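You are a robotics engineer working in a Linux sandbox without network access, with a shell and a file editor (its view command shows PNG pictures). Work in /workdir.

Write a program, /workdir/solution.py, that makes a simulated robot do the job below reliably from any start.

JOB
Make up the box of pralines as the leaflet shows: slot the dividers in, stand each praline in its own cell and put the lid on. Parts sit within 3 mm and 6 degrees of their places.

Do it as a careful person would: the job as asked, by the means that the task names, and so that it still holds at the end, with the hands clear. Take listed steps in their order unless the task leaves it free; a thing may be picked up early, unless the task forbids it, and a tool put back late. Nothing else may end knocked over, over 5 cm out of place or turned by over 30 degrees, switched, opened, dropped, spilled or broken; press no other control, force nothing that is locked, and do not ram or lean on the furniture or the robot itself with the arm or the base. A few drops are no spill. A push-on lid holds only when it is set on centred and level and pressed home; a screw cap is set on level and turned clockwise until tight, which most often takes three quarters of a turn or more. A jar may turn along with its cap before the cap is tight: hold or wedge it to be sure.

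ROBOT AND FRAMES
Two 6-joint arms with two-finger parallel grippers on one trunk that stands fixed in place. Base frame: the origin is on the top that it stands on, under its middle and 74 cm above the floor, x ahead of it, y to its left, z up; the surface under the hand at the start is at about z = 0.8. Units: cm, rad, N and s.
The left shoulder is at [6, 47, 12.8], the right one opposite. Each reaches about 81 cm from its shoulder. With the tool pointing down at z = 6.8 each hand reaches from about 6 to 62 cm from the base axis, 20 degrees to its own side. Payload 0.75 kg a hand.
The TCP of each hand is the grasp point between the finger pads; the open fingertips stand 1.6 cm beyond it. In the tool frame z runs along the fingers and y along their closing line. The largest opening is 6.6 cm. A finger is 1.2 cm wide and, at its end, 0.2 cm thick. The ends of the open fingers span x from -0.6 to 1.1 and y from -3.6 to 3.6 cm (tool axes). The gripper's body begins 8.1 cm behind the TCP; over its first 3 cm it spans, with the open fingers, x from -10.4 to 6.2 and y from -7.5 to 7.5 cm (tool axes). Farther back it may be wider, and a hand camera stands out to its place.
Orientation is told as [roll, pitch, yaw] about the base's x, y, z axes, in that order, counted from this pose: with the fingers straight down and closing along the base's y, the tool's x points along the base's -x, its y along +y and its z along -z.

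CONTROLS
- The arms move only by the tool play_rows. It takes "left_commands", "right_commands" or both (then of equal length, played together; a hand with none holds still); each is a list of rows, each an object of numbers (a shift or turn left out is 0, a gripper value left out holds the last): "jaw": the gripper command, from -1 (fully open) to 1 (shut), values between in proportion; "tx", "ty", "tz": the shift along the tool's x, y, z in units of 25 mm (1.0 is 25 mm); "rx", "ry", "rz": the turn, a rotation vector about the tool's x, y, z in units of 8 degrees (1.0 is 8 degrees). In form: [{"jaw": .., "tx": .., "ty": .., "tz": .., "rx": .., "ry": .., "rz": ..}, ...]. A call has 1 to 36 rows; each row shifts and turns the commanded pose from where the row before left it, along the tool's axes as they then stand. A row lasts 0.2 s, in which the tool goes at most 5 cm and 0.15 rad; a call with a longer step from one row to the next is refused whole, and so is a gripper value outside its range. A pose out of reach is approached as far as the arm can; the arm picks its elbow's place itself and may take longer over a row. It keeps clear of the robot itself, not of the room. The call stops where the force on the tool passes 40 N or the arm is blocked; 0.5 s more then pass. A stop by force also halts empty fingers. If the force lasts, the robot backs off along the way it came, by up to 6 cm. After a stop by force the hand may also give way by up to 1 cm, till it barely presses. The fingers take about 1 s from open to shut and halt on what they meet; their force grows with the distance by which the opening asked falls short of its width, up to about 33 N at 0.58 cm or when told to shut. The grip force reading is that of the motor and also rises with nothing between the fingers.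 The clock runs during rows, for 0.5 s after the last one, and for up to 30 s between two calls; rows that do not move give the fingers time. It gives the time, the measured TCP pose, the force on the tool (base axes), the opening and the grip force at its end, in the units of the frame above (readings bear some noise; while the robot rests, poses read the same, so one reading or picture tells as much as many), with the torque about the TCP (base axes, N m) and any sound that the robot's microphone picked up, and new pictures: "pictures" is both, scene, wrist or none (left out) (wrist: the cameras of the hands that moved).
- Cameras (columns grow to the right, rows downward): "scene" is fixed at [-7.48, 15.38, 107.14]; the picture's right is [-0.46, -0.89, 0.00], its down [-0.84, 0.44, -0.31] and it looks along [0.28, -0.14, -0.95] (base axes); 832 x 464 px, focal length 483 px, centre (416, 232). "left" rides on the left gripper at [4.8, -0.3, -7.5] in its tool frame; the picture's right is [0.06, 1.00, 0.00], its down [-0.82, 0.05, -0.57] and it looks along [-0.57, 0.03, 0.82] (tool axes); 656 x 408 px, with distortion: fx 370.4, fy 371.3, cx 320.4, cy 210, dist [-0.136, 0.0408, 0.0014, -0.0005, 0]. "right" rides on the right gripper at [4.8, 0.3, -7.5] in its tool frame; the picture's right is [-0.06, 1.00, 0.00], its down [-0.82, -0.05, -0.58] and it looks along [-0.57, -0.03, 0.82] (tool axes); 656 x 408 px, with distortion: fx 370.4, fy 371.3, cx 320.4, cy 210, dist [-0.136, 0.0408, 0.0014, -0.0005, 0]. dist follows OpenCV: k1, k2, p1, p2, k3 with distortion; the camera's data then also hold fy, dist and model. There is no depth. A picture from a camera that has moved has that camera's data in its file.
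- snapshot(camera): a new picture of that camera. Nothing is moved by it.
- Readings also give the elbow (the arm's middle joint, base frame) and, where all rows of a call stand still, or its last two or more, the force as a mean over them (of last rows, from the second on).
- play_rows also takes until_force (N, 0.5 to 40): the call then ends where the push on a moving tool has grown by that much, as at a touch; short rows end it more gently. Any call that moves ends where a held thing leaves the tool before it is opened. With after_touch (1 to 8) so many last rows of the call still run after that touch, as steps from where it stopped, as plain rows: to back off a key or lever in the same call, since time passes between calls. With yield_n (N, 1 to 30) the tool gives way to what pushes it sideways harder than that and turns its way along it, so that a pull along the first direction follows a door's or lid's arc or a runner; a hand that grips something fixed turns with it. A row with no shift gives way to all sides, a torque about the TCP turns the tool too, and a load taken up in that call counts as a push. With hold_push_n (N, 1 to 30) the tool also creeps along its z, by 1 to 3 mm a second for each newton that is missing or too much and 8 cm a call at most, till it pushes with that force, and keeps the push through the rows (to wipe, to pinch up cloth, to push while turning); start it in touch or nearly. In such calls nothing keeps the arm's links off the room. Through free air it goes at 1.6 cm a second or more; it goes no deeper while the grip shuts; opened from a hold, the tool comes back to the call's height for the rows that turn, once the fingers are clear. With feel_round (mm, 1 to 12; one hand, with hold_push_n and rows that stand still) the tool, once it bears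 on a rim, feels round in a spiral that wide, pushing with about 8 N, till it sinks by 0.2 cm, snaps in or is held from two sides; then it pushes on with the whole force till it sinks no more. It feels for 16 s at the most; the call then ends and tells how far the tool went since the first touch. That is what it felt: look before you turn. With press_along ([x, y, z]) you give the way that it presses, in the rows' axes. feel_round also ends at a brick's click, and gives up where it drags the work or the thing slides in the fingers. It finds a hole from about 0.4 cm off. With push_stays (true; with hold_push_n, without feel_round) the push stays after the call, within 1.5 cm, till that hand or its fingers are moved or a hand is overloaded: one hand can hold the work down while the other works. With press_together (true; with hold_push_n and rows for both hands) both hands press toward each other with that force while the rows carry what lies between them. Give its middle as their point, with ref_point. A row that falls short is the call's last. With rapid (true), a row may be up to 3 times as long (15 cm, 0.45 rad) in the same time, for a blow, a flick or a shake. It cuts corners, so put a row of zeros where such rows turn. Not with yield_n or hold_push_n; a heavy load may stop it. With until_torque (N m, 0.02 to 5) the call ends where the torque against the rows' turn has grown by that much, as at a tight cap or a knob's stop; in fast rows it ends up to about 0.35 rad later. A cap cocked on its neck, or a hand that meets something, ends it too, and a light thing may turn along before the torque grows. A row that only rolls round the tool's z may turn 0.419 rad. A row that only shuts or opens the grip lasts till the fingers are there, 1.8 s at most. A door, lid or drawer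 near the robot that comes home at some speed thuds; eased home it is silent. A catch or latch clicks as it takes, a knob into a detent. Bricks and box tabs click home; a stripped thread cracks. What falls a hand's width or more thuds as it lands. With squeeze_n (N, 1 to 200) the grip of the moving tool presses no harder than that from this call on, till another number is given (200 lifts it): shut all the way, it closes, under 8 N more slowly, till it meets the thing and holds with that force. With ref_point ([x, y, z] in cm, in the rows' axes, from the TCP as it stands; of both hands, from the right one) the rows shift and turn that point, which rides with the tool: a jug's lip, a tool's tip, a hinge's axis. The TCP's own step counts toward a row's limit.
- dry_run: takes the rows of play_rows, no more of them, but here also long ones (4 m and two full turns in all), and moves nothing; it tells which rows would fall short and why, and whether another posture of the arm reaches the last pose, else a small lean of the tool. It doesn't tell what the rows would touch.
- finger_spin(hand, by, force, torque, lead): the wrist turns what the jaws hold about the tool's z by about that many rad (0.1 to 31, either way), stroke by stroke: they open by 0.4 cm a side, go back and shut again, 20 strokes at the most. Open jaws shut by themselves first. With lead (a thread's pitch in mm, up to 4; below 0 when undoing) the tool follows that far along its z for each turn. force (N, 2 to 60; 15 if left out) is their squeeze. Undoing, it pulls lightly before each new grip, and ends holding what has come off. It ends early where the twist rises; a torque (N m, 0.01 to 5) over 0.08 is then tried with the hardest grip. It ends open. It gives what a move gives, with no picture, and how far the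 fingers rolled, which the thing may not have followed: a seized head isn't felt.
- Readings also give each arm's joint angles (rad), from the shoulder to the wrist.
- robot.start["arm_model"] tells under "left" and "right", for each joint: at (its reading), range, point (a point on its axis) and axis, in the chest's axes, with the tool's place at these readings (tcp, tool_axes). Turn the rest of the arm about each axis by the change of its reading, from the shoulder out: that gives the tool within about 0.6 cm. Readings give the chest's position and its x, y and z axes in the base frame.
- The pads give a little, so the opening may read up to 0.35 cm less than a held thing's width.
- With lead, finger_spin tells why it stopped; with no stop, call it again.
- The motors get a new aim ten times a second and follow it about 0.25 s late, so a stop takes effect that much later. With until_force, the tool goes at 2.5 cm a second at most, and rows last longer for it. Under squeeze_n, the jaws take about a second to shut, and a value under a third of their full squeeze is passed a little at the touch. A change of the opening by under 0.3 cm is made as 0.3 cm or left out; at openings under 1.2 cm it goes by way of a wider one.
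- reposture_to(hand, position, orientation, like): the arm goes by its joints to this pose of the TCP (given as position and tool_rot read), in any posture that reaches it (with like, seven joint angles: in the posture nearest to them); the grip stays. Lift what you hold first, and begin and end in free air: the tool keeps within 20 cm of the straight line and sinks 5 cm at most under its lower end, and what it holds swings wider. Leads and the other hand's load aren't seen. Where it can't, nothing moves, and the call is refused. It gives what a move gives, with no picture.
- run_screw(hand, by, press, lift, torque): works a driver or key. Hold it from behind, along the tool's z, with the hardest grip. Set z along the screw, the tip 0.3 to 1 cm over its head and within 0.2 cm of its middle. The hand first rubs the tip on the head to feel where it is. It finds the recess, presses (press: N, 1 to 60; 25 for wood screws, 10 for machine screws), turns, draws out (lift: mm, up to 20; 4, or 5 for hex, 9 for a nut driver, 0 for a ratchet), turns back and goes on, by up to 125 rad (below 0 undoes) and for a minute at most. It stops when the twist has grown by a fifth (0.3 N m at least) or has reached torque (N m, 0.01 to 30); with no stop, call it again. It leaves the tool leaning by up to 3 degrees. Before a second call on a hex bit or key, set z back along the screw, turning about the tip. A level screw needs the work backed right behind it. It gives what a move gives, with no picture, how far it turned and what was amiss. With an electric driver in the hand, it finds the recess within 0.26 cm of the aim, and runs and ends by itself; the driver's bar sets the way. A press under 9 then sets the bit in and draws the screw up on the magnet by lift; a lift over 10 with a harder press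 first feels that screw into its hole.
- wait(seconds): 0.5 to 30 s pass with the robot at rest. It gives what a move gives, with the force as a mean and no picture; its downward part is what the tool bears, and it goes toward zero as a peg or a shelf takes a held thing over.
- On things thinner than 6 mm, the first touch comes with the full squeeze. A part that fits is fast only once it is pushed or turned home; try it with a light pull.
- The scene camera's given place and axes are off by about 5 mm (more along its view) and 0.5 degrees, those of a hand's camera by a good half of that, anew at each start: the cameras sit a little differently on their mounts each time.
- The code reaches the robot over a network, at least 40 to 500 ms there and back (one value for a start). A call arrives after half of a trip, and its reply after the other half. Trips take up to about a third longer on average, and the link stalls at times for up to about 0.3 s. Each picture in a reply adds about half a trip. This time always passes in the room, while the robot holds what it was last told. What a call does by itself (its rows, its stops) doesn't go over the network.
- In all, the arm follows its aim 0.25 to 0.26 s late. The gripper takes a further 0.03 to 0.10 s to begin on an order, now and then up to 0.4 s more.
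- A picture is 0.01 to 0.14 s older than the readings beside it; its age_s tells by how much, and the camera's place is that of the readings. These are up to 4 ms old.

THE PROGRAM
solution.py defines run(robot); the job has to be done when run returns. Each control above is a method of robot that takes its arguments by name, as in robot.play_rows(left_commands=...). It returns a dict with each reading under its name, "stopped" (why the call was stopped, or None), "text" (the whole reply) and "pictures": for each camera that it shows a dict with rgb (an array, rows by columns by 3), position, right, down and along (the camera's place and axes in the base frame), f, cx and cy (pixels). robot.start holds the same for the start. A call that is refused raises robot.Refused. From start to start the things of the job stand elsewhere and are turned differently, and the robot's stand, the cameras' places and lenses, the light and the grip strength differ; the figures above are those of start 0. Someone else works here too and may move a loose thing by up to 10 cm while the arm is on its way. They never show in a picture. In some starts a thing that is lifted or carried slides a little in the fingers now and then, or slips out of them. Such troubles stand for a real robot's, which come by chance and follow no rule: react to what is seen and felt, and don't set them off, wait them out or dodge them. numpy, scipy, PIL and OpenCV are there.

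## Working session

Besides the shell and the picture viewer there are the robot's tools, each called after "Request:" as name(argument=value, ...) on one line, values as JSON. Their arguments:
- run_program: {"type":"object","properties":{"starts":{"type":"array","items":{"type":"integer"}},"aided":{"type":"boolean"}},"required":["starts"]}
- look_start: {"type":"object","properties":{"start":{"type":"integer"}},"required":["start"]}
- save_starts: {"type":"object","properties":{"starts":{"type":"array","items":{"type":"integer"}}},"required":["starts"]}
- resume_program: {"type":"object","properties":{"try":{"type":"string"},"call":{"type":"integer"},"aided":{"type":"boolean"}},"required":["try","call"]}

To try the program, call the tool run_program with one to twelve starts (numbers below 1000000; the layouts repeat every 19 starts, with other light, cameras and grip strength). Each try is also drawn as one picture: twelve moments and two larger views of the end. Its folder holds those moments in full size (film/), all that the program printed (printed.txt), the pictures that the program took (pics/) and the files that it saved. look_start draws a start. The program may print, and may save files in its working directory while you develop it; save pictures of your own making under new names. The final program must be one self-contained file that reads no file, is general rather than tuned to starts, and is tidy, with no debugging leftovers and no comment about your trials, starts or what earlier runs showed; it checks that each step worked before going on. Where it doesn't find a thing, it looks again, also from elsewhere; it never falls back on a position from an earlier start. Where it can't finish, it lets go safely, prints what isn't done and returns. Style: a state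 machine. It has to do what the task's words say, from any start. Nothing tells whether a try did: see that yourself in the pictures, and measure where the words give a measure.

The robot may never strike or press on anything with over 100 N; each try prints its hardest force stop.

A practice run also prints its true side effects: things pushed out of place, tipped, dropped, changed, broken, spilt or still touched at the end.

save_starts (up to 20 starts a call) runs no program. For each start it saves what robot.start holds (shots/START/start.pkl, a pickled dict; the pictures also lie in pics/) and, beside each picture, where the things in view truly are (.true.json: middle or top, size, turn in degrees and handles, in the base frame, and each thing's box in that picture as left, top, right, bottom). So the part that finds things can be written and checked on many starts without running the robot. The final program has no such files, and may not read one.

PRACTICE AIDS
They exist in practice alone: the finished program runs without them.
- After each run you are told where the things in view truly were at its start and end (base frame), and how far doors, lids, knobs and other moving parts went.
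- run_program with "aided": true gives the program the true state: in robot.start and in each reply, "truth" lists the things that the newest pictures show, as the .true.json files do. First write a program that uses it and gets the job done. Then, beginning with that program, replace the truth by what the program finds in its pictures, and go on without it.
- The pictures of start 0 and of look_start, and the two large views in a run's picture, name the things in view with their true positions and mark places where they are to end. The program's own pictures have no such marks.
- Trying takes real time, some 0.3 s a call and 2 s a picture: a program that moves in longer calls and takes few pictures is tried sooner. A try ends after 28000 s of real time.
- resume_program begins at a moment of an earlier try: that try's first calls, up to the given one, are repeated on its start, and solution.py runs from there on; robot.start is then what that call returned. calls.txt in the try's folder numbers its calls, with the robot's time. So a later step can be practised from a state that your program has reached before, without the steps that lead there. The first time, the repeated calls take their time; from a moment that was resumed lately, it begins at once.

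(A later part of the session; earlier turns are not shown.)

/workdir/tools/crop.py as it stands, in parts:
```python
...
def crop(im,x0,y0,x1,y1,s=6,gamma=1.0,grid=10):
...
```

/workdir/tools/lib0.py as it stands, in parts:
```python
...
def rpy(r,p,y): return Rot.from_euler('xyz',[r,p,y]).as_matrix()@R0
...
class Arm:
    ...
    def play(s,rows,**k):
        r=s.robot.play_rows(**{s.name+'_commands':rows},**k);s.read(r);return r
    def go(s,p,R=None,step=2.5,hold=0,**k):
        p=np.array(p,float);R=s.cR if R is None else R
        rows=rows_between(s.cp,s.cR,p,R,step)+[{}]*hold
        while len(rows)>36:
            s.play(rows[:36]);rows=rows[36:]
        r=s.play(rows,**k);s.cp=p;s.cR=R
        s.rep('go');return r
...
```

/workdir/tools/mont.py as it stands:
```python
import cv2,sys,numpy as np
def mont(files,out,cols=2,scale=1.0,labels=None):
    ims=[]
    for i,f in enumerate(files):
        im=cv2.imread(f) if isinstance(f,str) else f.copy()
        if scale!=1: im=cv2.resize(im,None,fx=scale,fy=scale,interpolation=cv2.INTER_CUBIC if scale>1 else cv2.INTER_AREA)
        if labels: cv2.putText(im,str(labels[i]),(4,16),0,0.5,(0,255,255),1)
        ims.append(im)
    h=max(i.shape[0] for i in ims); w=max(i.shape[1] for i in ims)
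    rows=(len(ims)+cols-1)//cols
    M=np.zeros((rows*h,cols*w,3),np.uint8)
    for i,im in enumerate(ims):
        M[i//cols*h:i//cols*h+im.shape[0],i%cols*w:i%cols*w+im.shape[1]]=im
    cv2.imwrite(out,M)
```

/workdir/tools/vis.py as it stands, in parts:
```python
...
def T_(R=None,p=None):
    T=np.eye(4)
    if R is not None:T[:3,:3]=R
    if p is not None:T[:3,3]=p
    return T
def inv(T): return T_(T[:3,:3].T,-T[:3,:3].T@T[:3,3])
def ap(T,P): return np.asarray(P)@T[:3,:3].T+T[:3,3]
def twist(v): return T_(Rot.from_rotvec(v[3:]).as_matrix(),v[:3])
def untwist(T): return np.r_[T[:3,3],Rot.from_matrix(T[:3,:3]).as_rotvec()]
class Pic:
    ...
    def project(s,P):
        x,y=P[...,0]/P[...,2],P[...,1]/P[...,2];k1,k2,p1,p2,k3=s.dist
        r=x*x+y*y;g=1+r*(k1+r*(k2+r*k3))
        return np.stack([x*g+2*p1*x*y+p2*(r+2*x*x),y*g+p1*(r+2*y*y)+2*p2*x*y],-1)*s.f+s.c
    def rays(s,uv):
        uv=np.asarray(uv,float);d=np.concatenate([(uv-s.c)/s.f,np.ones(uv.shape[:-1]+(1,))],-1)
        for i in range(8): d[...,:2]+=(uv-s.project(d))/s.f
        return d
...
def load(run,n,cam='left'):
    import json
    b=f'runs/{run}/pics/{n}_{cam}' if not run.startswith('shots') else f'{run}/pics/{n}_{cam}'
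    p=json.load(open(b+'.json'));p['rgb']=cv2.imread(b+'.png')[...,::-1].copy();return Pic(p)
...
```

View /workdir/v/a.png

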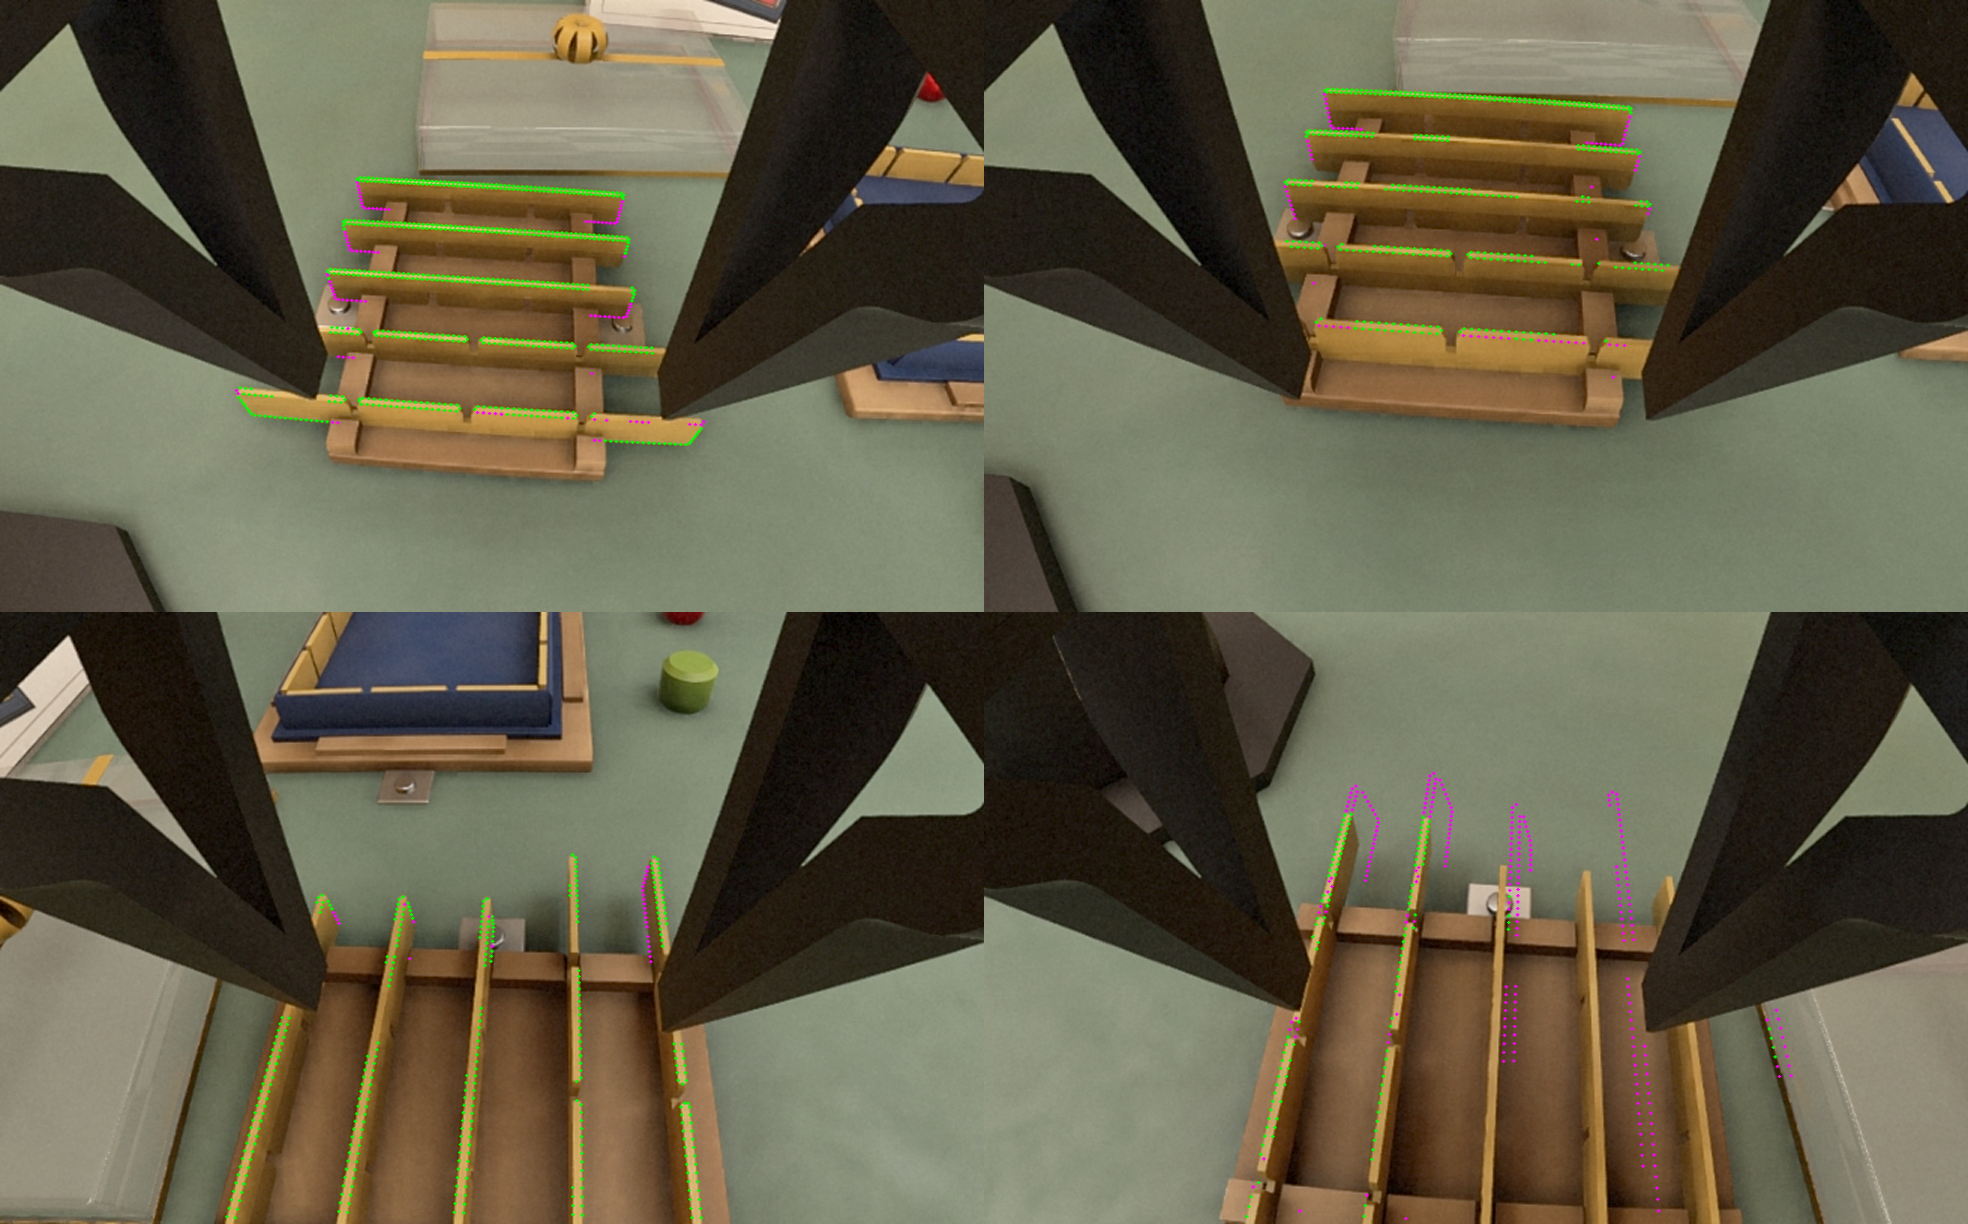

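```bash
cd /workdir; cat > t2.py <<'E'
import sys,pickle; sys.path.insert(0,'tools')
from vis import *; from mont import *; from lib0 import rpy
from scipy.optimize import least_squares
np.set_printoptions(suppress=True,linewidth=200,precision=3)
for cam in('left','right'):
    A=[]
    for i in range(19):
        s=pickle.load(open(f'shots/{i}/start.pkl','rb'));pic=Pic(s['pictures'][cam])
        A.append(untwist(inv(T_(rpy(*s[cam+'_tool_rot']),s[cam+'_position']))@pic.T))
    print(cam,np.mean(A,0).round(4).tolist(),np.std(A,0))
    if cam=='left':C=twist(np.mean(A,0))
print(C)
pic=load('004_start0','189')
un=lambda p:np.array([655-p[0],407-p[1]],float)
obs={'A':[(6.59,1,(217.7,234.6)),(3.31,1,(271.5,238.5)),(1.29,1,(305.4,242.3)),(6.59,-1,(438,248)),(3.31,-1,(383,246)),(1.29,-1,(348.5,245))],
'B':[(6.59,1,(210.8,267)),(3.31,1,(266.9,269.2)),(1.29,1,(302.3,271.5)),(6.59,-1,(442,279)),(3.31,-1,(383.5,276.5)),(1.29,-1,(348.5,275))]}
def res(x):
    Cc=C.copy();Cc[1,3]+=x[0];out=[]
    for k,(n,o) in enumerate(obs.items()):
        for w,sd,p in o:
            X=x[1+3*k:4+3*k];out+=list(pic.project(ap(inv(Cc),[X[0],sd*(X[1]+w/2),X[2]]))-un(p))
    return out
s=least_squares(res,[0,0,0,1,0,0,1]);print(s.x,np.array(s.fun).round(1))
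C[1,3]+=s.x[0]
def line(pairs):
    A=[];b=[]
    for w,sd,p,q in pairs:
        n=C[:3,:3]@np.cross(pic.rays(un(p)),pic.rays(un(q)));n/=np.linalg.norm(n)
        b.append(n@(C[:3,3]-[0,sd*w/2,0]));A.append(n*[1,sd,1])
    A=np.array(A);b=np.array(b)
    for z in(1,-4): print(z,np.linalg.lstsq(A[:,:2],b-A[:,2]*z,rcond=None)[0])
line([(6.59,1,(217.7,234.6),(145.4,0)),(3.31,1,(271.5,238.5),(215.4,0)),(1.29,1,(305.4,242.3),(257,0)),(6.59,-1,(438,248),(528,0))])
line([(6.59,1,(210.8,267),(0,184.6)),(3.31,1,(266.9,269.2),(120.8,190)),(1.29,1,(302.3,271.5),(128.5,194.6)),(6.59,-1,(442,279),(655,217))])
E
python3 t2.py;  python3 -c "
import sys,glob; sys.path.insert(0,'tools')
from mont import *; from crop import *
r=lambda n: cv2.imread('runs/'+n)[::-1,::-1].copy()
mont([crop(r('003_start0/pics/037_left.png'),0,0,330,290,3,.5,10),crop(r('003_start0/pics/031_left.png'),326,0,656,290,3,.5,10)],'v/a.png',2)
"
```

```text
left [4.6244, -0.1932, -7.6203, -0.4896, -0.4617, 1.4597] [0.016 0.018 0.019 0.001 0.001 0.001]
right [4.6951, 0.2481, -7.5153, -0.4686, -0.4979, 1.574] [0.019 0.015 0.014 0.001 0.002 0.001]
[[ 0.06  -0.817 -0.574  4.624]
 [ 0.998  0.049  0.034 -0.193]
 [ 0.    -0.575  0.818 -7.62 ]
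 [ 0.     0.     0.     1.   ]]
[-0.347 -0.493 -0.015  1.993  0.431  0.009  2.102] [-0.3 -1.6 -0.2 -1.  -0.2  0.8 -0.8 -0.1 -0.1  0.5 -0.   1.2 -0.2  1.1  0.4 -0.6  0.6 -0.6  0.4 -0.1 -0.3 -0.   0.6  0.3]
1 [-1.074  0.19 ]
-4 [-3.586  1.075]
1 [ 0.878 -0.187]
-4 [2.368 0.456]
```

View /workdir/v/a.png

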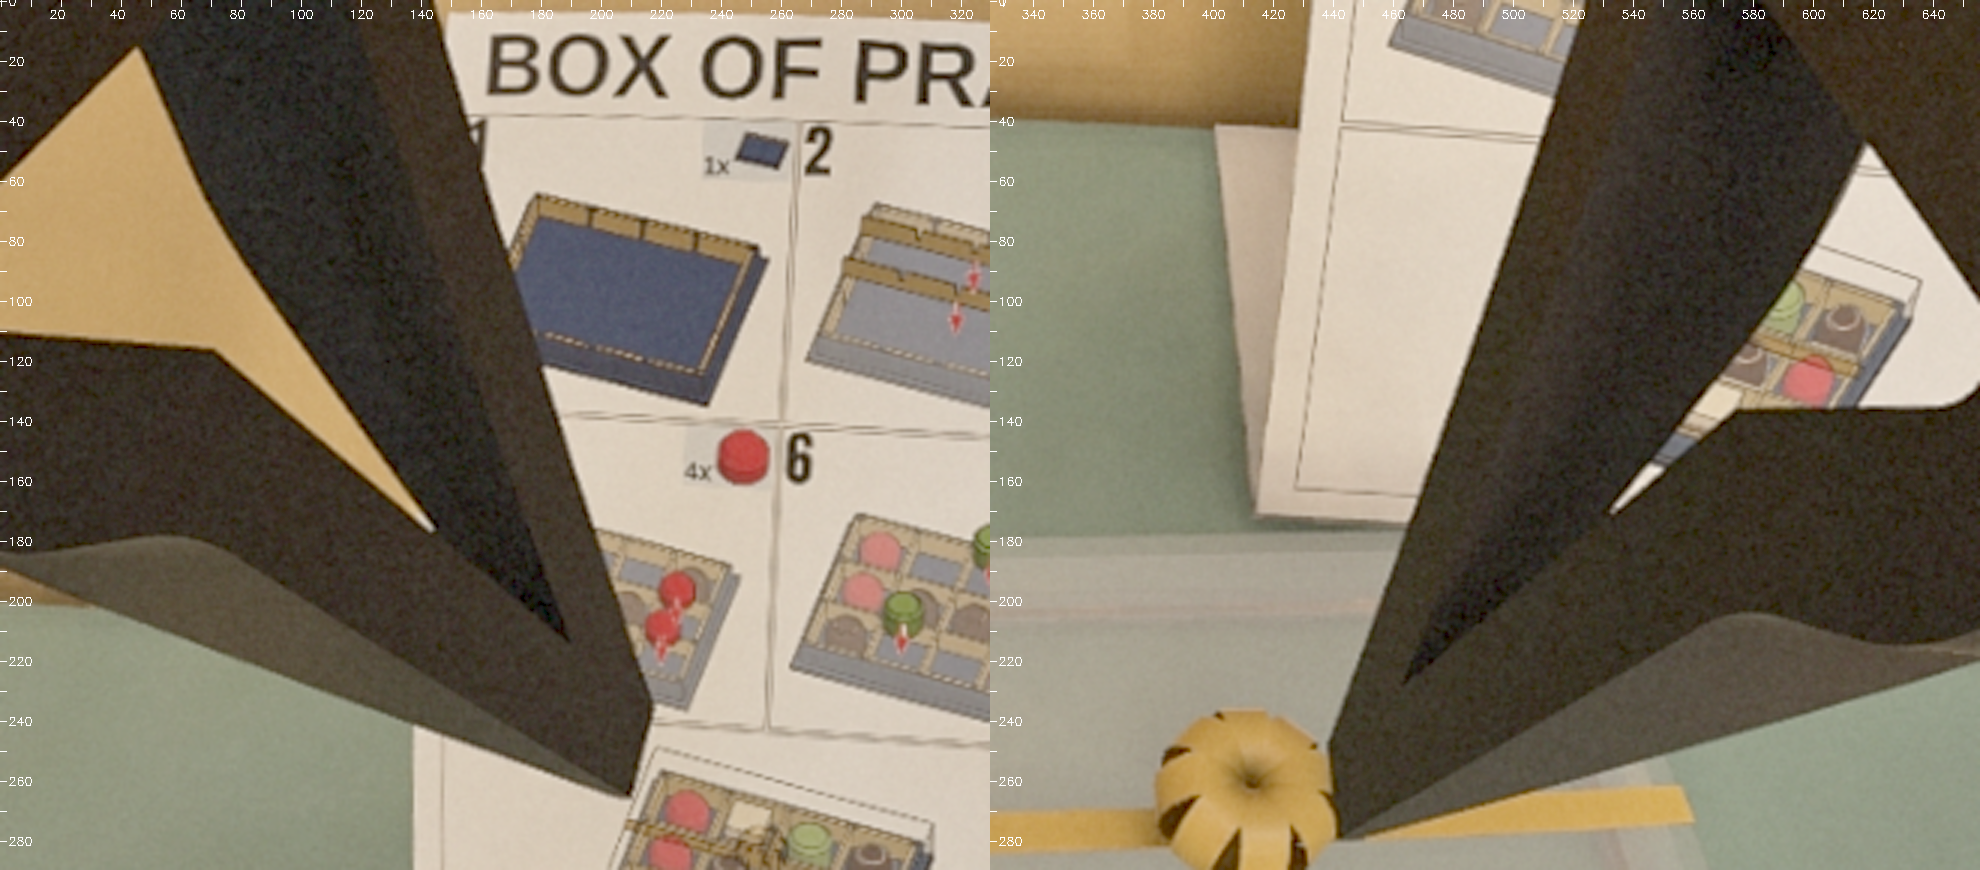

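```bash
cd /workdir; cat > t3.py <<'E'
import sys,pickle,json; sys.path.insert(0,'tools')
from vis import *; from mont import *
ims=[];S=4
xs=np.arange(68,-6,-1/S);ys=np.arange(56,-60,-1/S)
G=np.stack(np.broadcast_arrays(xs[:,None],ys[None,:],1.0),-1)
for i in range(19):
    pic=load(f'shots/{i}','000','scene');uv=pic.project(ap(inv(pic.T),G)).astype(np.float32)
    im=cv2.remap(pic.rgb[...,::-1].copy(),uv[...,0],uv[...,1],1)
    for x in range(0,70,10):
        for y in range(-50,60,10): cv2.circle(im,(int((56-y)*S),int((68-x)*S)),1+(y==0),(255,255,0),-1)
    for y in(47,-47): cv2.circle(im,(int((56-y)*S),int((68-6)*S)),int(58*S),(255,0,255),1)
    ims.append(im)
    m=((im[...,0].astype(int)-im[...,2]>12)&(im[...,0].astype(int)-im[...,1]>10)).astype(np.uint8);m=cv2.morphologyEx(m,cv2.MORPH_OPEN,np.ones((5,5)))
    n,l,st,c=cv2.connectedComponentsWithStats(m);k=1+st[1:,4].argmax();print(i,'box',round(68-c[k,1]/S,1),round(56-c[k,0]/S,1),st[k,2:4]/S)
mont(ims,'v/a.png',4,labels=list(range(19)))
E
python3 t3.py
```

```text
0 box 32.4 5.2 [15.  10.5]
1 box 21.1 -0.9 [14.5 10.5]
2 box 31.3 12.0 [14.75 10.25]
3 box 30.5 10.1 [15.   10.25]
4 box 26.1 6.2 [15.   10.75]
5 box 31.9 -5.4 [14.25 10.  ]
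6 box 21.5 1.0 [13.75 10.5 ]
7 box 33.0 11.2 [14. 10.]
8 box 31.6 10.1 [14.25 10.5 ]
9 box 31.5 6.9 [ 9.   10.25]
10 box 34.2 12.1 [13.   6.5]
11 box 30.9 10.5 [14.  10.5]
12 box 33.0 12.7 [14.    9.75]
13 box 31.3 10.6 [14.25 10.25]
14 box 34.3 14.0 [8.75 7.5 ]
15 box 30.5 7.5 [11.  10.5]
16 box 31.7 9.5 [14.   10.25]
17 box 30.5 -5.6 [11.   10.25]
18 box 33.2 8.4 [14.25 10.  ]
```

View /workdir/v/a.png

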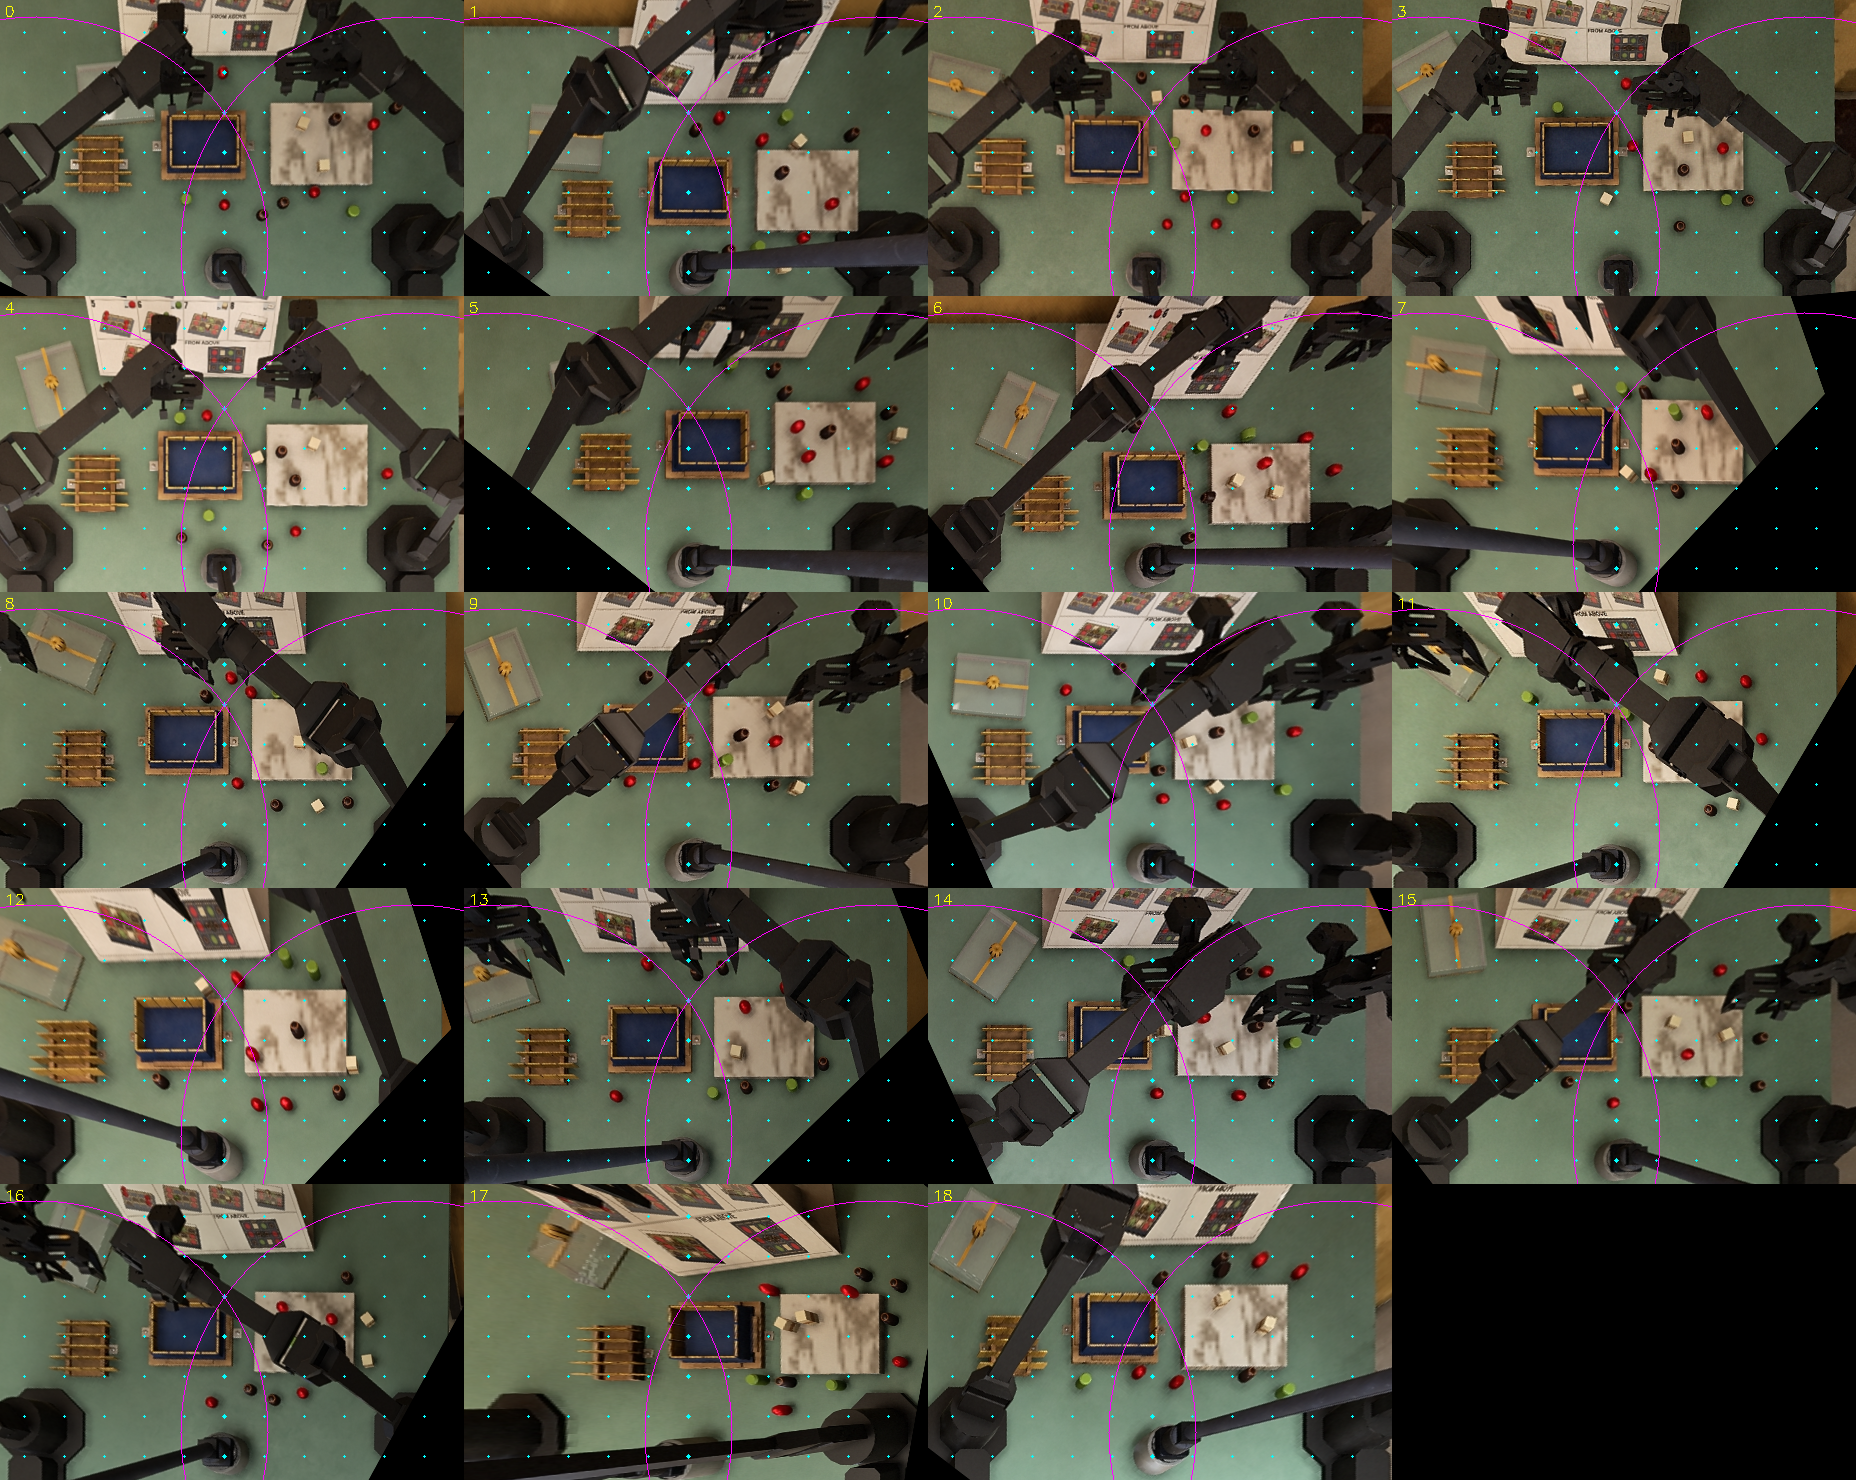

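```bash
cd /workdir; cat tools/lib0.py > solution.py; cat >> solution.py <<'E'
def run(robot):
    L=Arm(robot,'left');Rr=Arm(robot,'right')
    L.rep=lambda t:None; Rr.rep=lambda t:None
    log=[]
    t=[t for t in robot.start['truth'] if 'long' in t['name']] if isinstance(robot.start['truth'],list) else None
    rk=np.array(min(x['centre'] for x in t))+[5.6,0,-1.7];bx=rk+[4.5,-26,0]
    def snap(a,tag):
        r=robot.snapshot(camera=a.name if a else 'scene');p=dict(list(r['pictures'].values())[0]);
        log.append(dict(tag=tag,cam=a.name if a else 'scene',pic=p,truth=r.get('truth'),read={k:v for k,v in (a or L).last.items() if k not in('pictures','truth')},cp=(a or L).cp.copy(),cR=(a or L).cR.copy()))
    def view(a,p,yaw,pitch,tag):
        R=Rot.from_euler('z',yaw).as_matrix()@rpy(0,pitch,0);p=np.array(p,float)
        sh=np.array([6,47 if a is L else -47,12.8])
        for i in range(40):
            w=p-20*R[:,2]-sh
            if np.linalg.norm(w)<59: break
            p[:2]-=w[:2]/np.linalg.norm(w[:2])*.7
        a.go(p,R,step=3.5,hold=1);snap(a,tag)
    def fingers(a):
        for j in(0,.6):
            a.play([{'jaw':j},{}]);snap(a,'fing')
        a.play([{'jaw':-1}])
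    x=bx[0]
    view(Rr,[x-3,-32,26],0,0.35,'over');fingers(Rr)
    view(L,[x+2,36,26],0,0.2,'over');fingers(L)
    view(Rr,[x+6,-45,26],0,0.35,'over');snap(None,'scene')
    view(L,rk+[6,2,16],0,0,'lid')
    view(L,rk+[-6,0,14],0,0,'rack')
    view(L,rk+[-3,0,9],-np.pi/2,0,'rack')
    view(L,rk+[3,0,6],-np.pi/2,0,'rack')
    view(L,rk+[0,0,12],-np.pi/2,0.3,'rack')
    view(L,bx+[0,3,8],-np.pi/2,0,'box')
    view(L,bx+[0,5,18],-np.pi/2,0,'box')
    view(L,bx+[0,3,12],-np.pi/2,-0.35,'box')
    view(L,bx+[-3,3,12],-np.pi/4,0,'box')
    view(L,bx+[-3,0,8],0,0,'box')
    view(L,bx+[-3,4,16],0,0.35,'box')
    view(L,bx+[-3,-3,12],np.pi/4,0,'box')
    view(L,bx+[-3,0,22],0,0.1,'box')
    view(L,[x-5,40,26],0,0.2,'over')
    view(Rr,[x+4,-15,24],0,0.1,'over')
    view(Rr,[x-10,-12,24],0,0.4,'over')
    view(Rr,bx+[-7,-6,14],0.3,0,'box')
    view(Rr,bx+[-3,-8,10],np.pi/2,0,'box')
    view(Rr,bx+[-3,-14,18],np.pi/2,0,'box')
    view(Rr,bx+[0,-4,10],np.pi/2,-.35,'box')
    view(Rr,bx+[-5,-5,12],np.pi/4,-.15,'box')
    view(Rr,bx+[-6,-20,10],0.3,0,'near')
    view(Rr,bx+[-4,-32,9],0,0,'near')
    view(Rr,bx+[8,-32,9],0,0,'near')
    pickle.dump(({k:v for k,v in robot.start.items()},rk,log),open('log.pkl','wb'))
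E
```

```text
(no output)
```

Request:
run_program(starts=[20,21,24,26,27,28,31,35], aided=true)

```text
start 20: the program ran to its end; ended at 73 s after 65 calls; force stops 0; side effects: none; picture: runs/005_start20/film.png
truly, at the start (base frame, cm): long divider middle [10.9, 26.0, 1.7], turned -90.0 degrees; long divider middle [13.7, 26.0, 1.7], turned -90.0 degrees; short divider middle [16.5, 26.0, 1.7], turned -90.0 degrees; short divider middle [19.3, 26.0, 1.7], turned -90.0 degrees; short divider middle [22.1, 26.0, 1.7], turned -90.0 degrees; dark praline middle [36.3, -1.3, 1.2], turned -9.0 degrees; dark praline middle [6.1, -9.8, 1.2], turned 120.0 degrees; dark praline middle [24.8, -22.0, 2.6], turned 162.0 degrees; dark praline middle [35.2, -40.3, 1.2], turned -82.0 degrees; cherry praline middle [17.0, -34.1, 2.7], turned -167.0 degrees; cherry praline middle [39.0, -7.0, 1.3], turned -176.0 degrees; cherry praline middle [9.2, -28.2, 1.3], turned -84.0 degrees; cherry praline middle [33.6, -17.7, 1.3], turned 120.0 degrees; pistachio praline middle [39.1, -23.4, 1.2], turned 131.0 degrees; pistachio praline middle [6.8, -16.7, 1.2], turned 10.0 degrees; layered praline middle [1.8, -23.1, 1.2], turned -84.0 degrees
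truly, at the end (base frame, cm): long divider middle [10.9, 26.0, 1.7], turned -90.0 degrees; long divider middle [13.7, 26.0, 1.7], turned -90.0 degrees; short divider middle [16.5, 26.0, 1.7], turned -90.0 degrees; short divider middle [19.3, 26.0, 1.7], turned -90.0 degrees; short divider middle [22.1, 26.0, 1.7], turned -90.0 degrees; dark praline middle [36.3, -1.3, 1.2], turned -9.0 degrees; dark praline middle [6.1, -9.8, 1.2], turned 120.0 degrees; dark praline middle [24.8, -22.0, 2.6], turned 162.0 degrees; dark praline middle [35.2, -40.3, 1.2], turned -82.0 degrees; cherry praline middle [17.0, -34.1, 2.7], turned -167.0 degrees; cherry praline middle [39.0, -7.0, 1.3], turned -176.0 degrees; cherry praline middle [9.2, -28.2, 1.3], turned -84.0 degrees; cherry praline middle [33.6, -17.7, 1.3], turned 120.0 degrees; pistachio praline middle [39.1, -23.4, 1.2], turned 131.0 degrees; pistachio praline middle [6.8, -16.7, 1.2], turned 10.0 degrees; layered praline middle [1.8, -23.1, 1.2], turned -84.0 degrees

start 21: the program ran to its end; ended at 82 s after 65 calls; force stops 0; side effects: none; picture: runs/005_start21/film.png
truly, at the start (base frame, cm): long divider middle [20.9, 36.0, 1.7], turned -90.0 degrees; long divider middle [23.7, 36.0, 1.7], turned -90.0 degrees; short divider middle [26.5, 36.0, 1.7], turned -90.0 degrees; short divider middle [29.3, 36.0, 1.7], turned -90.0 degrees; short divider middle [32.1, 36.0, 1.7], turned -90.0 degrees; dark praline middle [49.1, 1.4, 1.2], turned -140.0 degrees; dark praline middle [42.7, -35.0, 1.2], turned 162.0 degrees; dark praline middle [43.4, -9.4, 1.2], turned 29.0 degrees; dark praline middle [35.5, -26.6, 2.6], turned 141.0 degrees; cherry praline middle [35.4, -14.7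, 2.7], turned 142.0 degrees; cherry praline middle [19.2, -9.7, 1.3], turned -171.0 degrees; cherry praline middle [12.3, -5.3, 1.3], turned 55.0 degrees; cherry praline middle [12.5, -17.6, 1.3], turned -17.0 degrees; pistachio praline middle [32.0, -6.8, 2.6], turned 147.0 degrees; pistachio praline middle [18.9, -21.5, 1.2], turned 102.0 degrees; layered praline middle [43.9, -2.4, 1.2], turned 8.0 degrees
truly, at the end (base frame, cm): long divider middle [20.9, 36.0, 1.7], turned -90.0 degrees; long divider middle [23.7, 36.0, 1.7], turned -90.0 degrees; short divider middle [26.5, 36.0, 1.7], turned -90.0 degrees; short divider middle [29.3, 36.0, 1.7], turned -90.0 degrees; short divider middle [32.1, 36.0, 1.7], turned -90.0 degrees; dark praline middle [49.1, 1.4, 1.2], turned -140.0 degrees; dark praline middle [42.7, -35.0, 1.2], turned 162.0 degrees; dark praline middle [43.4, -9.4, 1.2], turned 29.0 degrees; dark praline middle [35.5, -26.6, 2.6], turned 141.0 degrees; cherry praline middle [35.4, -14.7, 2.7], turned 142.0 degrees; cherry praline middle [19.2, -9.7, 1.3], turned -171.0 degrees; cherry praline middle [12.3, -5.3, 1.3], turned 55.0 degrees; cherry praline middle [12.5, -17.6, 1.3], turned -17.0 degrees; pistachio praline middle [32.0, -6.8, 2.6], turned 147.0 degrees; pistachio praline middle [18.9, -21.5, 1.2], turned 102.0 degrees; layered praline middle [43.9, -2.4, 1.2], turned 8.0 degrees

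start 24: the program ran to its end; ended at 86 s after 65 calls; force stops 0; side effects: none; picture: runs/005_start24/film.png
truly, at the start (base frame, cm): long divider middle [20.9, 21.0, 1.7], turned -90.0 degrees; long divider middle [23.7, 21.0, 1.7], turned -90.0 degrees; short divider middle [26.5, 21.0, 1.7], turned -90.0 degrees; short divider middle [29.3, 21.0, 1.7], turned -90.0 degrees; short divider middle [32.1, 21.0, 1.7], turned -90.0 degrees; dark praline middle [33.0, -33.9, 2.6], turned 144.0 degrees; dark praline middle [49.4, -21.5, 1.2], turned 129.0 degrees; dark praline middle [38.7, -50.4, 1.2], turned -10.0 degrees; dark praline middle [43.7, -24.3, 1.2], turned 51.0 degrees; cherry praline middle [45.7, -43.5, 1.3], turned -121.0 degrees; cherry praline middle [26.3, -49.3, 1.3], turned 65.0 degrees; cherry praline middle [26.7, -28.8, 2.7], turned 169.0 degrees; cherry praline middle [34.1, -26.1, 2.7], turned 69.0 degrees; pistachio praline middle [50.3, -10.5, 1.2], turned 175.0 degrees; layered praline middle [32.7, -52.0, 1.2], turned 80.0 degrees; layered praline middle [22.0, -19.2, 1.2], turned -166.0 degrees
truly, at the end (base frame, cm): long divider middle [20.9, 21.0, 1.7], turned -90.0 degrees; long divider middle [23.7, 21.0, 1.7], turned -90.0 degrees; short divider middle [26.5, 21.0, 1.7], turned -90.0 degrees; short divider middle [29.3, 21.0, 1.7], turned -90.0 degrees; short divider middle [32.1, 21.0, 1.7], turned -90.0 degrees; dark praline middle [49.4, -21.5, 1.2], turned 129.0 degrees; dark praline middle [38.7, -50.4, 1.2], turned -10.0 degrees; dark praline middle [43.7, -24.3, 1.2], turned 51.0 degrees; cherry praline middle [45.7, -43.5, 1.3], turned -121.0 degrees; cherry praline middle [26.3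, -49.3, 1.3], turned 65.0 degrees; cherry praline middle [34.1, -26.1, 2.7], turned 69.0 degrees; pistachio praline middle [18.1, -28.9, 1.2], turned -99.0 degrees; pistachio praline middle [50.3, -10.5, 1.2], turned 175.0 degrees; layered praline middle [32.7, -52.0, 1.2], turned 80.0 degrees; layered praline middle [22.0, -19.2, 1.2], turned -166.0 degrees; clear box lid middle [44.7, 24.6, 2.7], turned -77.0 degrees

start 26: the program ran to its end; ended at 85 s after 65 calls; force stops 0; side effects: none; picture: runs/005_start26/film.png
truly, at the start (base frame, cm): long divider middle [20.9, 36.0, 1.7], turned -90.0 degrees; long divider middle [23.7, 36.0, 1.7], turned -90.0 degrees; short divider middle [26.5, 36.0, 1.7], turned -90.0 degrees; short divider middle [29.3, 36.0, 1.7], turned -90.0 degrees; short divider middle [32.1, 36.0, 1.7], turned -90.0 degrees; dark praline middle [42.6, -7.5, 1.7], turned 79.0 degrees; dark praline middle [28.8, -15.9, 2.6], turned 122.0 degrees; dark praline middle [18.7, -15.2, 1.2], turned 120.0 degrees; dark praline middle [48.1, -9.1, 1.2], turned 143.0 degrees; cherry praline middle [49.4, -17.0, 1.3], turned 123.0 degrees; cherry praline middle [44.6, -27.0, 1.3], turned -25.0 degrees; cherry praline middle [21.6, -9.6, 2.7], turned -12.0 degrees; cherry praline middle [36.9, -23.0, 2.7], turned 177.0 degrees; pistachio praline middle [43.3, -1.9, 1.2], turned 38.0 degrees; pistachio praline middle [36.9, -15.4, 2.6], turned -105.0 degrees; layered praline middle [42.3, 8.5, 1.2], turned -166.0 degrees
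truly, at the end (base frame, cm): long divider middle [20.9, 36.0, 1.7], turned -90.0 degrees; long divider middle [23.7, 36.0, 1.7], turned -90.0 degrees; short divider middle [26.5, 36.0, 1.7], turned -90.0 degrees; short divider middle [29.3, 36.0, 1.7], turned -90.0 degrees; short divider middle [32.1, 36.0, 1.7], turned -90.0 degrees; dark praline middle [42.6, -7.5, 1.7], turned 79.0 degrees; dark praline middle [28.8, -15.9, 2.6], turned 122.0 degrees; dark praline middle [18.7, -15.2, 1.2], turned 120.0 degrees; dark praline middle [48.1, -9.1, 1.2], turned 143.0 degrees; cherry praline middle [49.4, -17.0, 1.3], turned 123.0 degrees; cherry praline middle [44.6, -27.0, 1.3], turned -25.0 degrees; cherry praline middle [21.6, -9.6, 2.7], turned -12.0 degrees; cherry praline middle [36.9, -23.0, 2.7], turned 177.0 degrees; pistachio praline middle [43.3, -1.9, 1.2], turned 38.0 degrees; pistachio praline middle [36.9, -15.4, 2.6], turned -105.0 degrees; layered praline middle [42.3, 8.5, 1.2], turned -166.0 degrees

start 27: the program ran to its end; ended at 76 s after 65 calls; force stops 0; side effects: none; picture: runs/005_start27/film.png
truly, at the start (base frame, cm): long divider middle [20.9, 36.0, 1.7], turned -90.0 degrees; long divider middle [23.7, 36.0, 1.7], turned -90.0 degrees; short divider middle [26.5, 36.0, 1.7], turned -90.0 degrees; short divider middle [29.3, 36.0, 1.7], turned -90.0 degrees; short divider middle [32.1, 36.0, 1.7], turned -90.0 degrees; dark praline middle [43.7, -29.3, 1.2], turned 152.0 degrees; dark praline middle [42.0, 5.1, 1.2], turned -66.0 degrees; dark praline middle [14.7, -12.5, 1.2], turned -47.0 degrees; cherry praline middle [46.4, -1.3, 1.3], turned -169.0 degrees; cherry praline middle [34.8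, -21.6, 2.7], turned -37.0 degrees; cherry praline middle [20.1, -2.9, 1.3], turned 114.0 degrees; cherry praline middle [42.8, -6.2, 1.3], turned -27.0 degrees; pistachio praline middle [42.4, -13.0, 1.2], turned 174.0 degrees; pistachio praline middle [23.2, -24.3, 2.6], turned -108.0 degrees; layered praline middle [29.6, -18.7, 2.6], turned -93.0 degrees; layered praline middle [14.3, -23.0, 1.2], turned 123.0 degrees
truly, at the end (base frame, cm): long divider middle [20.9, 36.0, 1.7], turned -90.0 degrees; long divider middle [23.7, 36.0, 1.7], turned -90.0 degrees; short divider middle [26.5, 36.0, 1.7], turned -90.0 degrees; short divider middle [29.3, 36.0, 1.7], turned -90.0 degrees; short divider middle [32.1, 36.0, 1.7], turned -90.0 degrees; dark praline middle [43.7, -29.3, 1.2], turned 152.0 degrees; dark praline middle [42.0, 5.1, 1.2], turned -66.0 degrees; dark praline middle [14.7, -12.5, 1.2], turned -47.0 degrees; cherry praline middle [38.2, -17.3, 2.7], turned -36.0 degrees; cherry praline middle [20.1, -2.9, 1.3], turned 114.0 degrees; cherry praline middle [42.8, -6.2, 1.3], turned -27.0 degrees; pistachio praline middle [42.4, -13.0, 1.2], turned 174.0 degrees; pistachio praline middle [23.2, -24.3, 2.6], turned -108.0 degrees; layered praline middle [14.3, -23.0, 1.2], turned 123.0 degrees; clear box lid middle [52.7, 39.5, 2.7], turned 68.0 degrees; leaflet middle [62.4, 1.3, 13.3], turned -90.0 degrees

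start 28: the program ran to its end; ended at 75 s after 65 calls; force stops 0; side effects: none; picture: runs/005_start28/film.png
truly, at the start (base frame, cm): long divider middle [20.9, 36.0, 1.7], turned -90.0 degrees; long divider middle [23.7, 36.0, 1.7], turned -90.0 degrees; short divider middle [26.5, 36.0, 1.7], turned -90.0 degrees; short divider middle [29.3, 36.0, 1.7], turned -90.0 degrees; short divider middle [32.1, 36.0, 1.7], turned -90.0 degrees; dark praline middle [46.2, 9.8, 1.2], turned 78.0 degrees; dark praline middle [43.0, -29.1, 1.2], turned 59.0 degrees; dark praline middle [18.9, -21.6, 1.2], turned 97.0 degrees; dark praline middle [31.0, -12.9, 2.6], turned 112.0 degrees; cherry praline middle [42.8, -5.8, 1.3], turned -38.0 degrees; cherry praline middle [24.3, -2.0, 1.3], turned 99.0 degrees; cherry praline middle [29.2, -21.1, 2.7], turned -27.0 degrees; pistachio praline middle [24.6, -8.7, 2.6], turned -134.0 degrees; pistachio praline middle [49.9, -5.8, 1.2], turned -62.0 degrees; layered praline middle [36.9, -20.8, 2.6], turned 131.0 degrees; layered praline middle [18.1, -27.4, 1.2], turned 65.0 degrees
truly, at the end (base frame, cm): long divider middle [20.9, 36.0, 1.7], turned -90.0 degrees; long divider middle [23.7, 36.0, 1.7], turned -90.0 degrees; short divider middle [26.5, 36.0, 1.7], turned -90.0 degrees; short divider middle [29.3, 36.0, 1.7], turned -90.0 degrees; short divider middle [32.1, 36.0, 1.7], turned -90.0 degrees; dark praline middle [46.2, 9.8, 1.2], turned 78.0 degrees; dark praline middle [43.0, -29.1, 1.2], turned 59.0 degrees; dark praline middle [18.9, -21.6, 1.2], turned 97.0 degrees; dark praline middle [31.0, -12.9, 2.6], turned 112.0 degrees; cherry praline middle [20.0, 14.2, 1.3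], turned -4.0 degrees; cherry praline middle [42.8, -5.8, 1.3], turned -38.0 degrees; cherry praline middle [29.2, -21.1, 2.7], turned -27.0 degrees; pistachio praline middle [24.6, -8.7, 2.6], turned -134.0 degrees; pistachio praline middle [49.9, -5.8, 1.2], turned -62.0 degrees; layered praline middle [36.9, -20.8, 2.6], turned 131.0 degrees; layered praline middle [18.1, -27.4, 1.2], turned 65.0 degrees

start 31: the program ran to its end; ended at 93 s after 65 calls; force stops 0; side effects: none; picture: runs/005_start31/film.png
truly, at the start (base frame, cm): long divider middle [20.9, 36.0, 1.7], turned -90.0 degrees; long divider middle [23.7, 36.0, 1.7], turned -90.0 degrees; short divider middle [26.5, 36.0, 1.7], turned -90.0 degrees; short divider middle [29.3, 36.0, 1.7], turned -90.0 degrees; short divider middle [32.1, 36.0, 1.7], turned -90.0 degrees; dark praline middle [19.3, 14.5, 1.2], turned -95.0 degrees; dark praline middle [43.5, -31.6, 1.2], turned -105.0 degrees; dark praline middle [30.3, -19.9, 2.6], turned -174.0 degrees; cherry praline middle [24.4, -9.2, 2.7], turned -83.0 degrees; cherry praline middle [43.7, -5.0, 1.3], turned 177.0 degrees; cherry praline middle [13.3, -9.4, 1.3], turned -4.0 degrees; cherry praline middle [13.5, -16.5, 1.3], turned 90.0 degrees; pistachio praline middle [48.8, -16.8, 1.2], turned 12.0 degrees; pistachio praline middle [45.8, -23.6, 1.2], turned 158.0 degrees; layered praline middle [41.3, 2.9, 1.2], turned -53.0 degrees; layered praline middle [22.8, -32.9, 1.2], turned 92.0 degrees
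truly, at the end (base frame, cm): long divider middle [20.9, 36.0, 1.7], turned -90.0 degrees; long divider middle [23.7, 36.0, 1.7], turned -90.0 degrees; short divider middle [26.5, 36.0, 1.7], turned -90.0 degrees; short divider middle [29.3, 36.0, 1.7], turned -90.0 degrees; short divider middle [32.1, 36.0, 1.7], turned -90.0 degrees; dark praline middle [19.3, 14.5, 1.2], turned -95.0 degrees; dark praline middle [43.5, -31.6, 1.2], turned -105.0 degrees; cherry praline middle [24.4, -9.2, 2.7], turned -83.0 degrees; cherry praline middle [43.7, -5.0, 1.3], turned 177.0 degrees; cherry praline middle [13.3, -9.4, 1.3], turned -4.0 degrees; cherry praline middle [13.5, -16.5, 1.3], turned 90.0 degrees; pistachio praline middle [48.8, -16.8, 1.2], turned 12.0 degrees; pistachio praline middle [45.8, -23.6, 1.2], turned 158.0 degrees; layered praline middle [41.3, 2.9, 1.2], turned -53.0 degrees; layered praline middle [22.8, -32.9, 1.2], turned 92.0 degrees; clear box lid middle [47.1, 44.6, 2.7], turned -111.0 degrees

start 35: the program ran to its end; ended at 76 s after 65 calls; force stops 0; side effects: none; picture: runs/005_start35/film.png
truly, at the start (base frame, cm): long divider middle [20.9, 36.0, 1.7], turned -90.0 degrees; long divider middle [23.7, 36.0, 1.7], turned -90.0 degrees; short divider middle [26.5, 36.0, 1.7], turned -90.0 degrees; short divider middle [29.3, 36.0, 1.7], turned -90.0 degrees; short divider middle [32.1, 36.0, 1.7], turned -90.0 degrees; dark praline middle [16.5, -5.3, 1.2], turned -5.0 degrees; dark praline middle [45.0, -29.4, 1.2], turned -94.0 degrees; dark praline middle [17.4, -32.4, 1.2], turned 73.0 degrees; dark praline middle [14.0, -11.3, 1.2], turned -174.0 degrees; cherry praline middle [33.8,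 -26.2, 2.7], turned 31.0 degrees; cherry praline middle [13.1, 4.2, 1.3], turned -3.0 degrees; cherry praline middle [15.7, -18.7, 1.3], turned 11.0 degrees; cherry praline middle [36.6, -13.9, 2.7], turned 20.0 degrees; pistachio praline middle [46.1, 14.7, 1.2], turned -86.0 degrees; pistachio praline middle [27.8, -17.0, 2.6], turned 123.0 degrees; layered praline middle [23.9, -35.1, 1.2], turned 100.0 degrees
truly, at the end (base frame, cm): long divider middle [20.9, 36.0, 1.7], turned -90.0 degrees; long divider middle [23.7, 36.0, 1.7], turned -90.0 degrees; short divider middle [26.5, 36.0, 1.7], turned -90.0 degrees; short divider middle [29.3, 36.0, 1.7], turned -90.0 degrees; short divider middle [32.1, 36.0, 1.7], turned -90.0 degrees; dark praline middle [16.5, -5.3, 1.2], turned -5.0 degrees; dark praline middle [45.0, -29.4, 1.2], turned -94.0 degrees; dark praline middle [17.4, -32.4, 1.2], turned 73.0 degrees; dark praline middle [14.0, -11.3, 1.2], turned -174.0 degrees; cherry praline middle [33.8, -26.2, 2.7], turned 31.0 degrees; cherry praline middle [13.1, 4.2, 1.3], turned -3.0 degrees; cherry praline middle [15.7, -18.7, 1.3], turned 11.0 degrees; cherry praline middle [36.6, -13.9, 2.7], turned 20.0 degrees; pistachio praline middle [46.1, 14.7, 1.2], turned -86.0 degrees; pistachio praline middle [27.8, -17.0, 2.6], turned 123.0 degrees; layered praline middle [23.9, -35.1, 1.2], turned 100.0 degrees
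```

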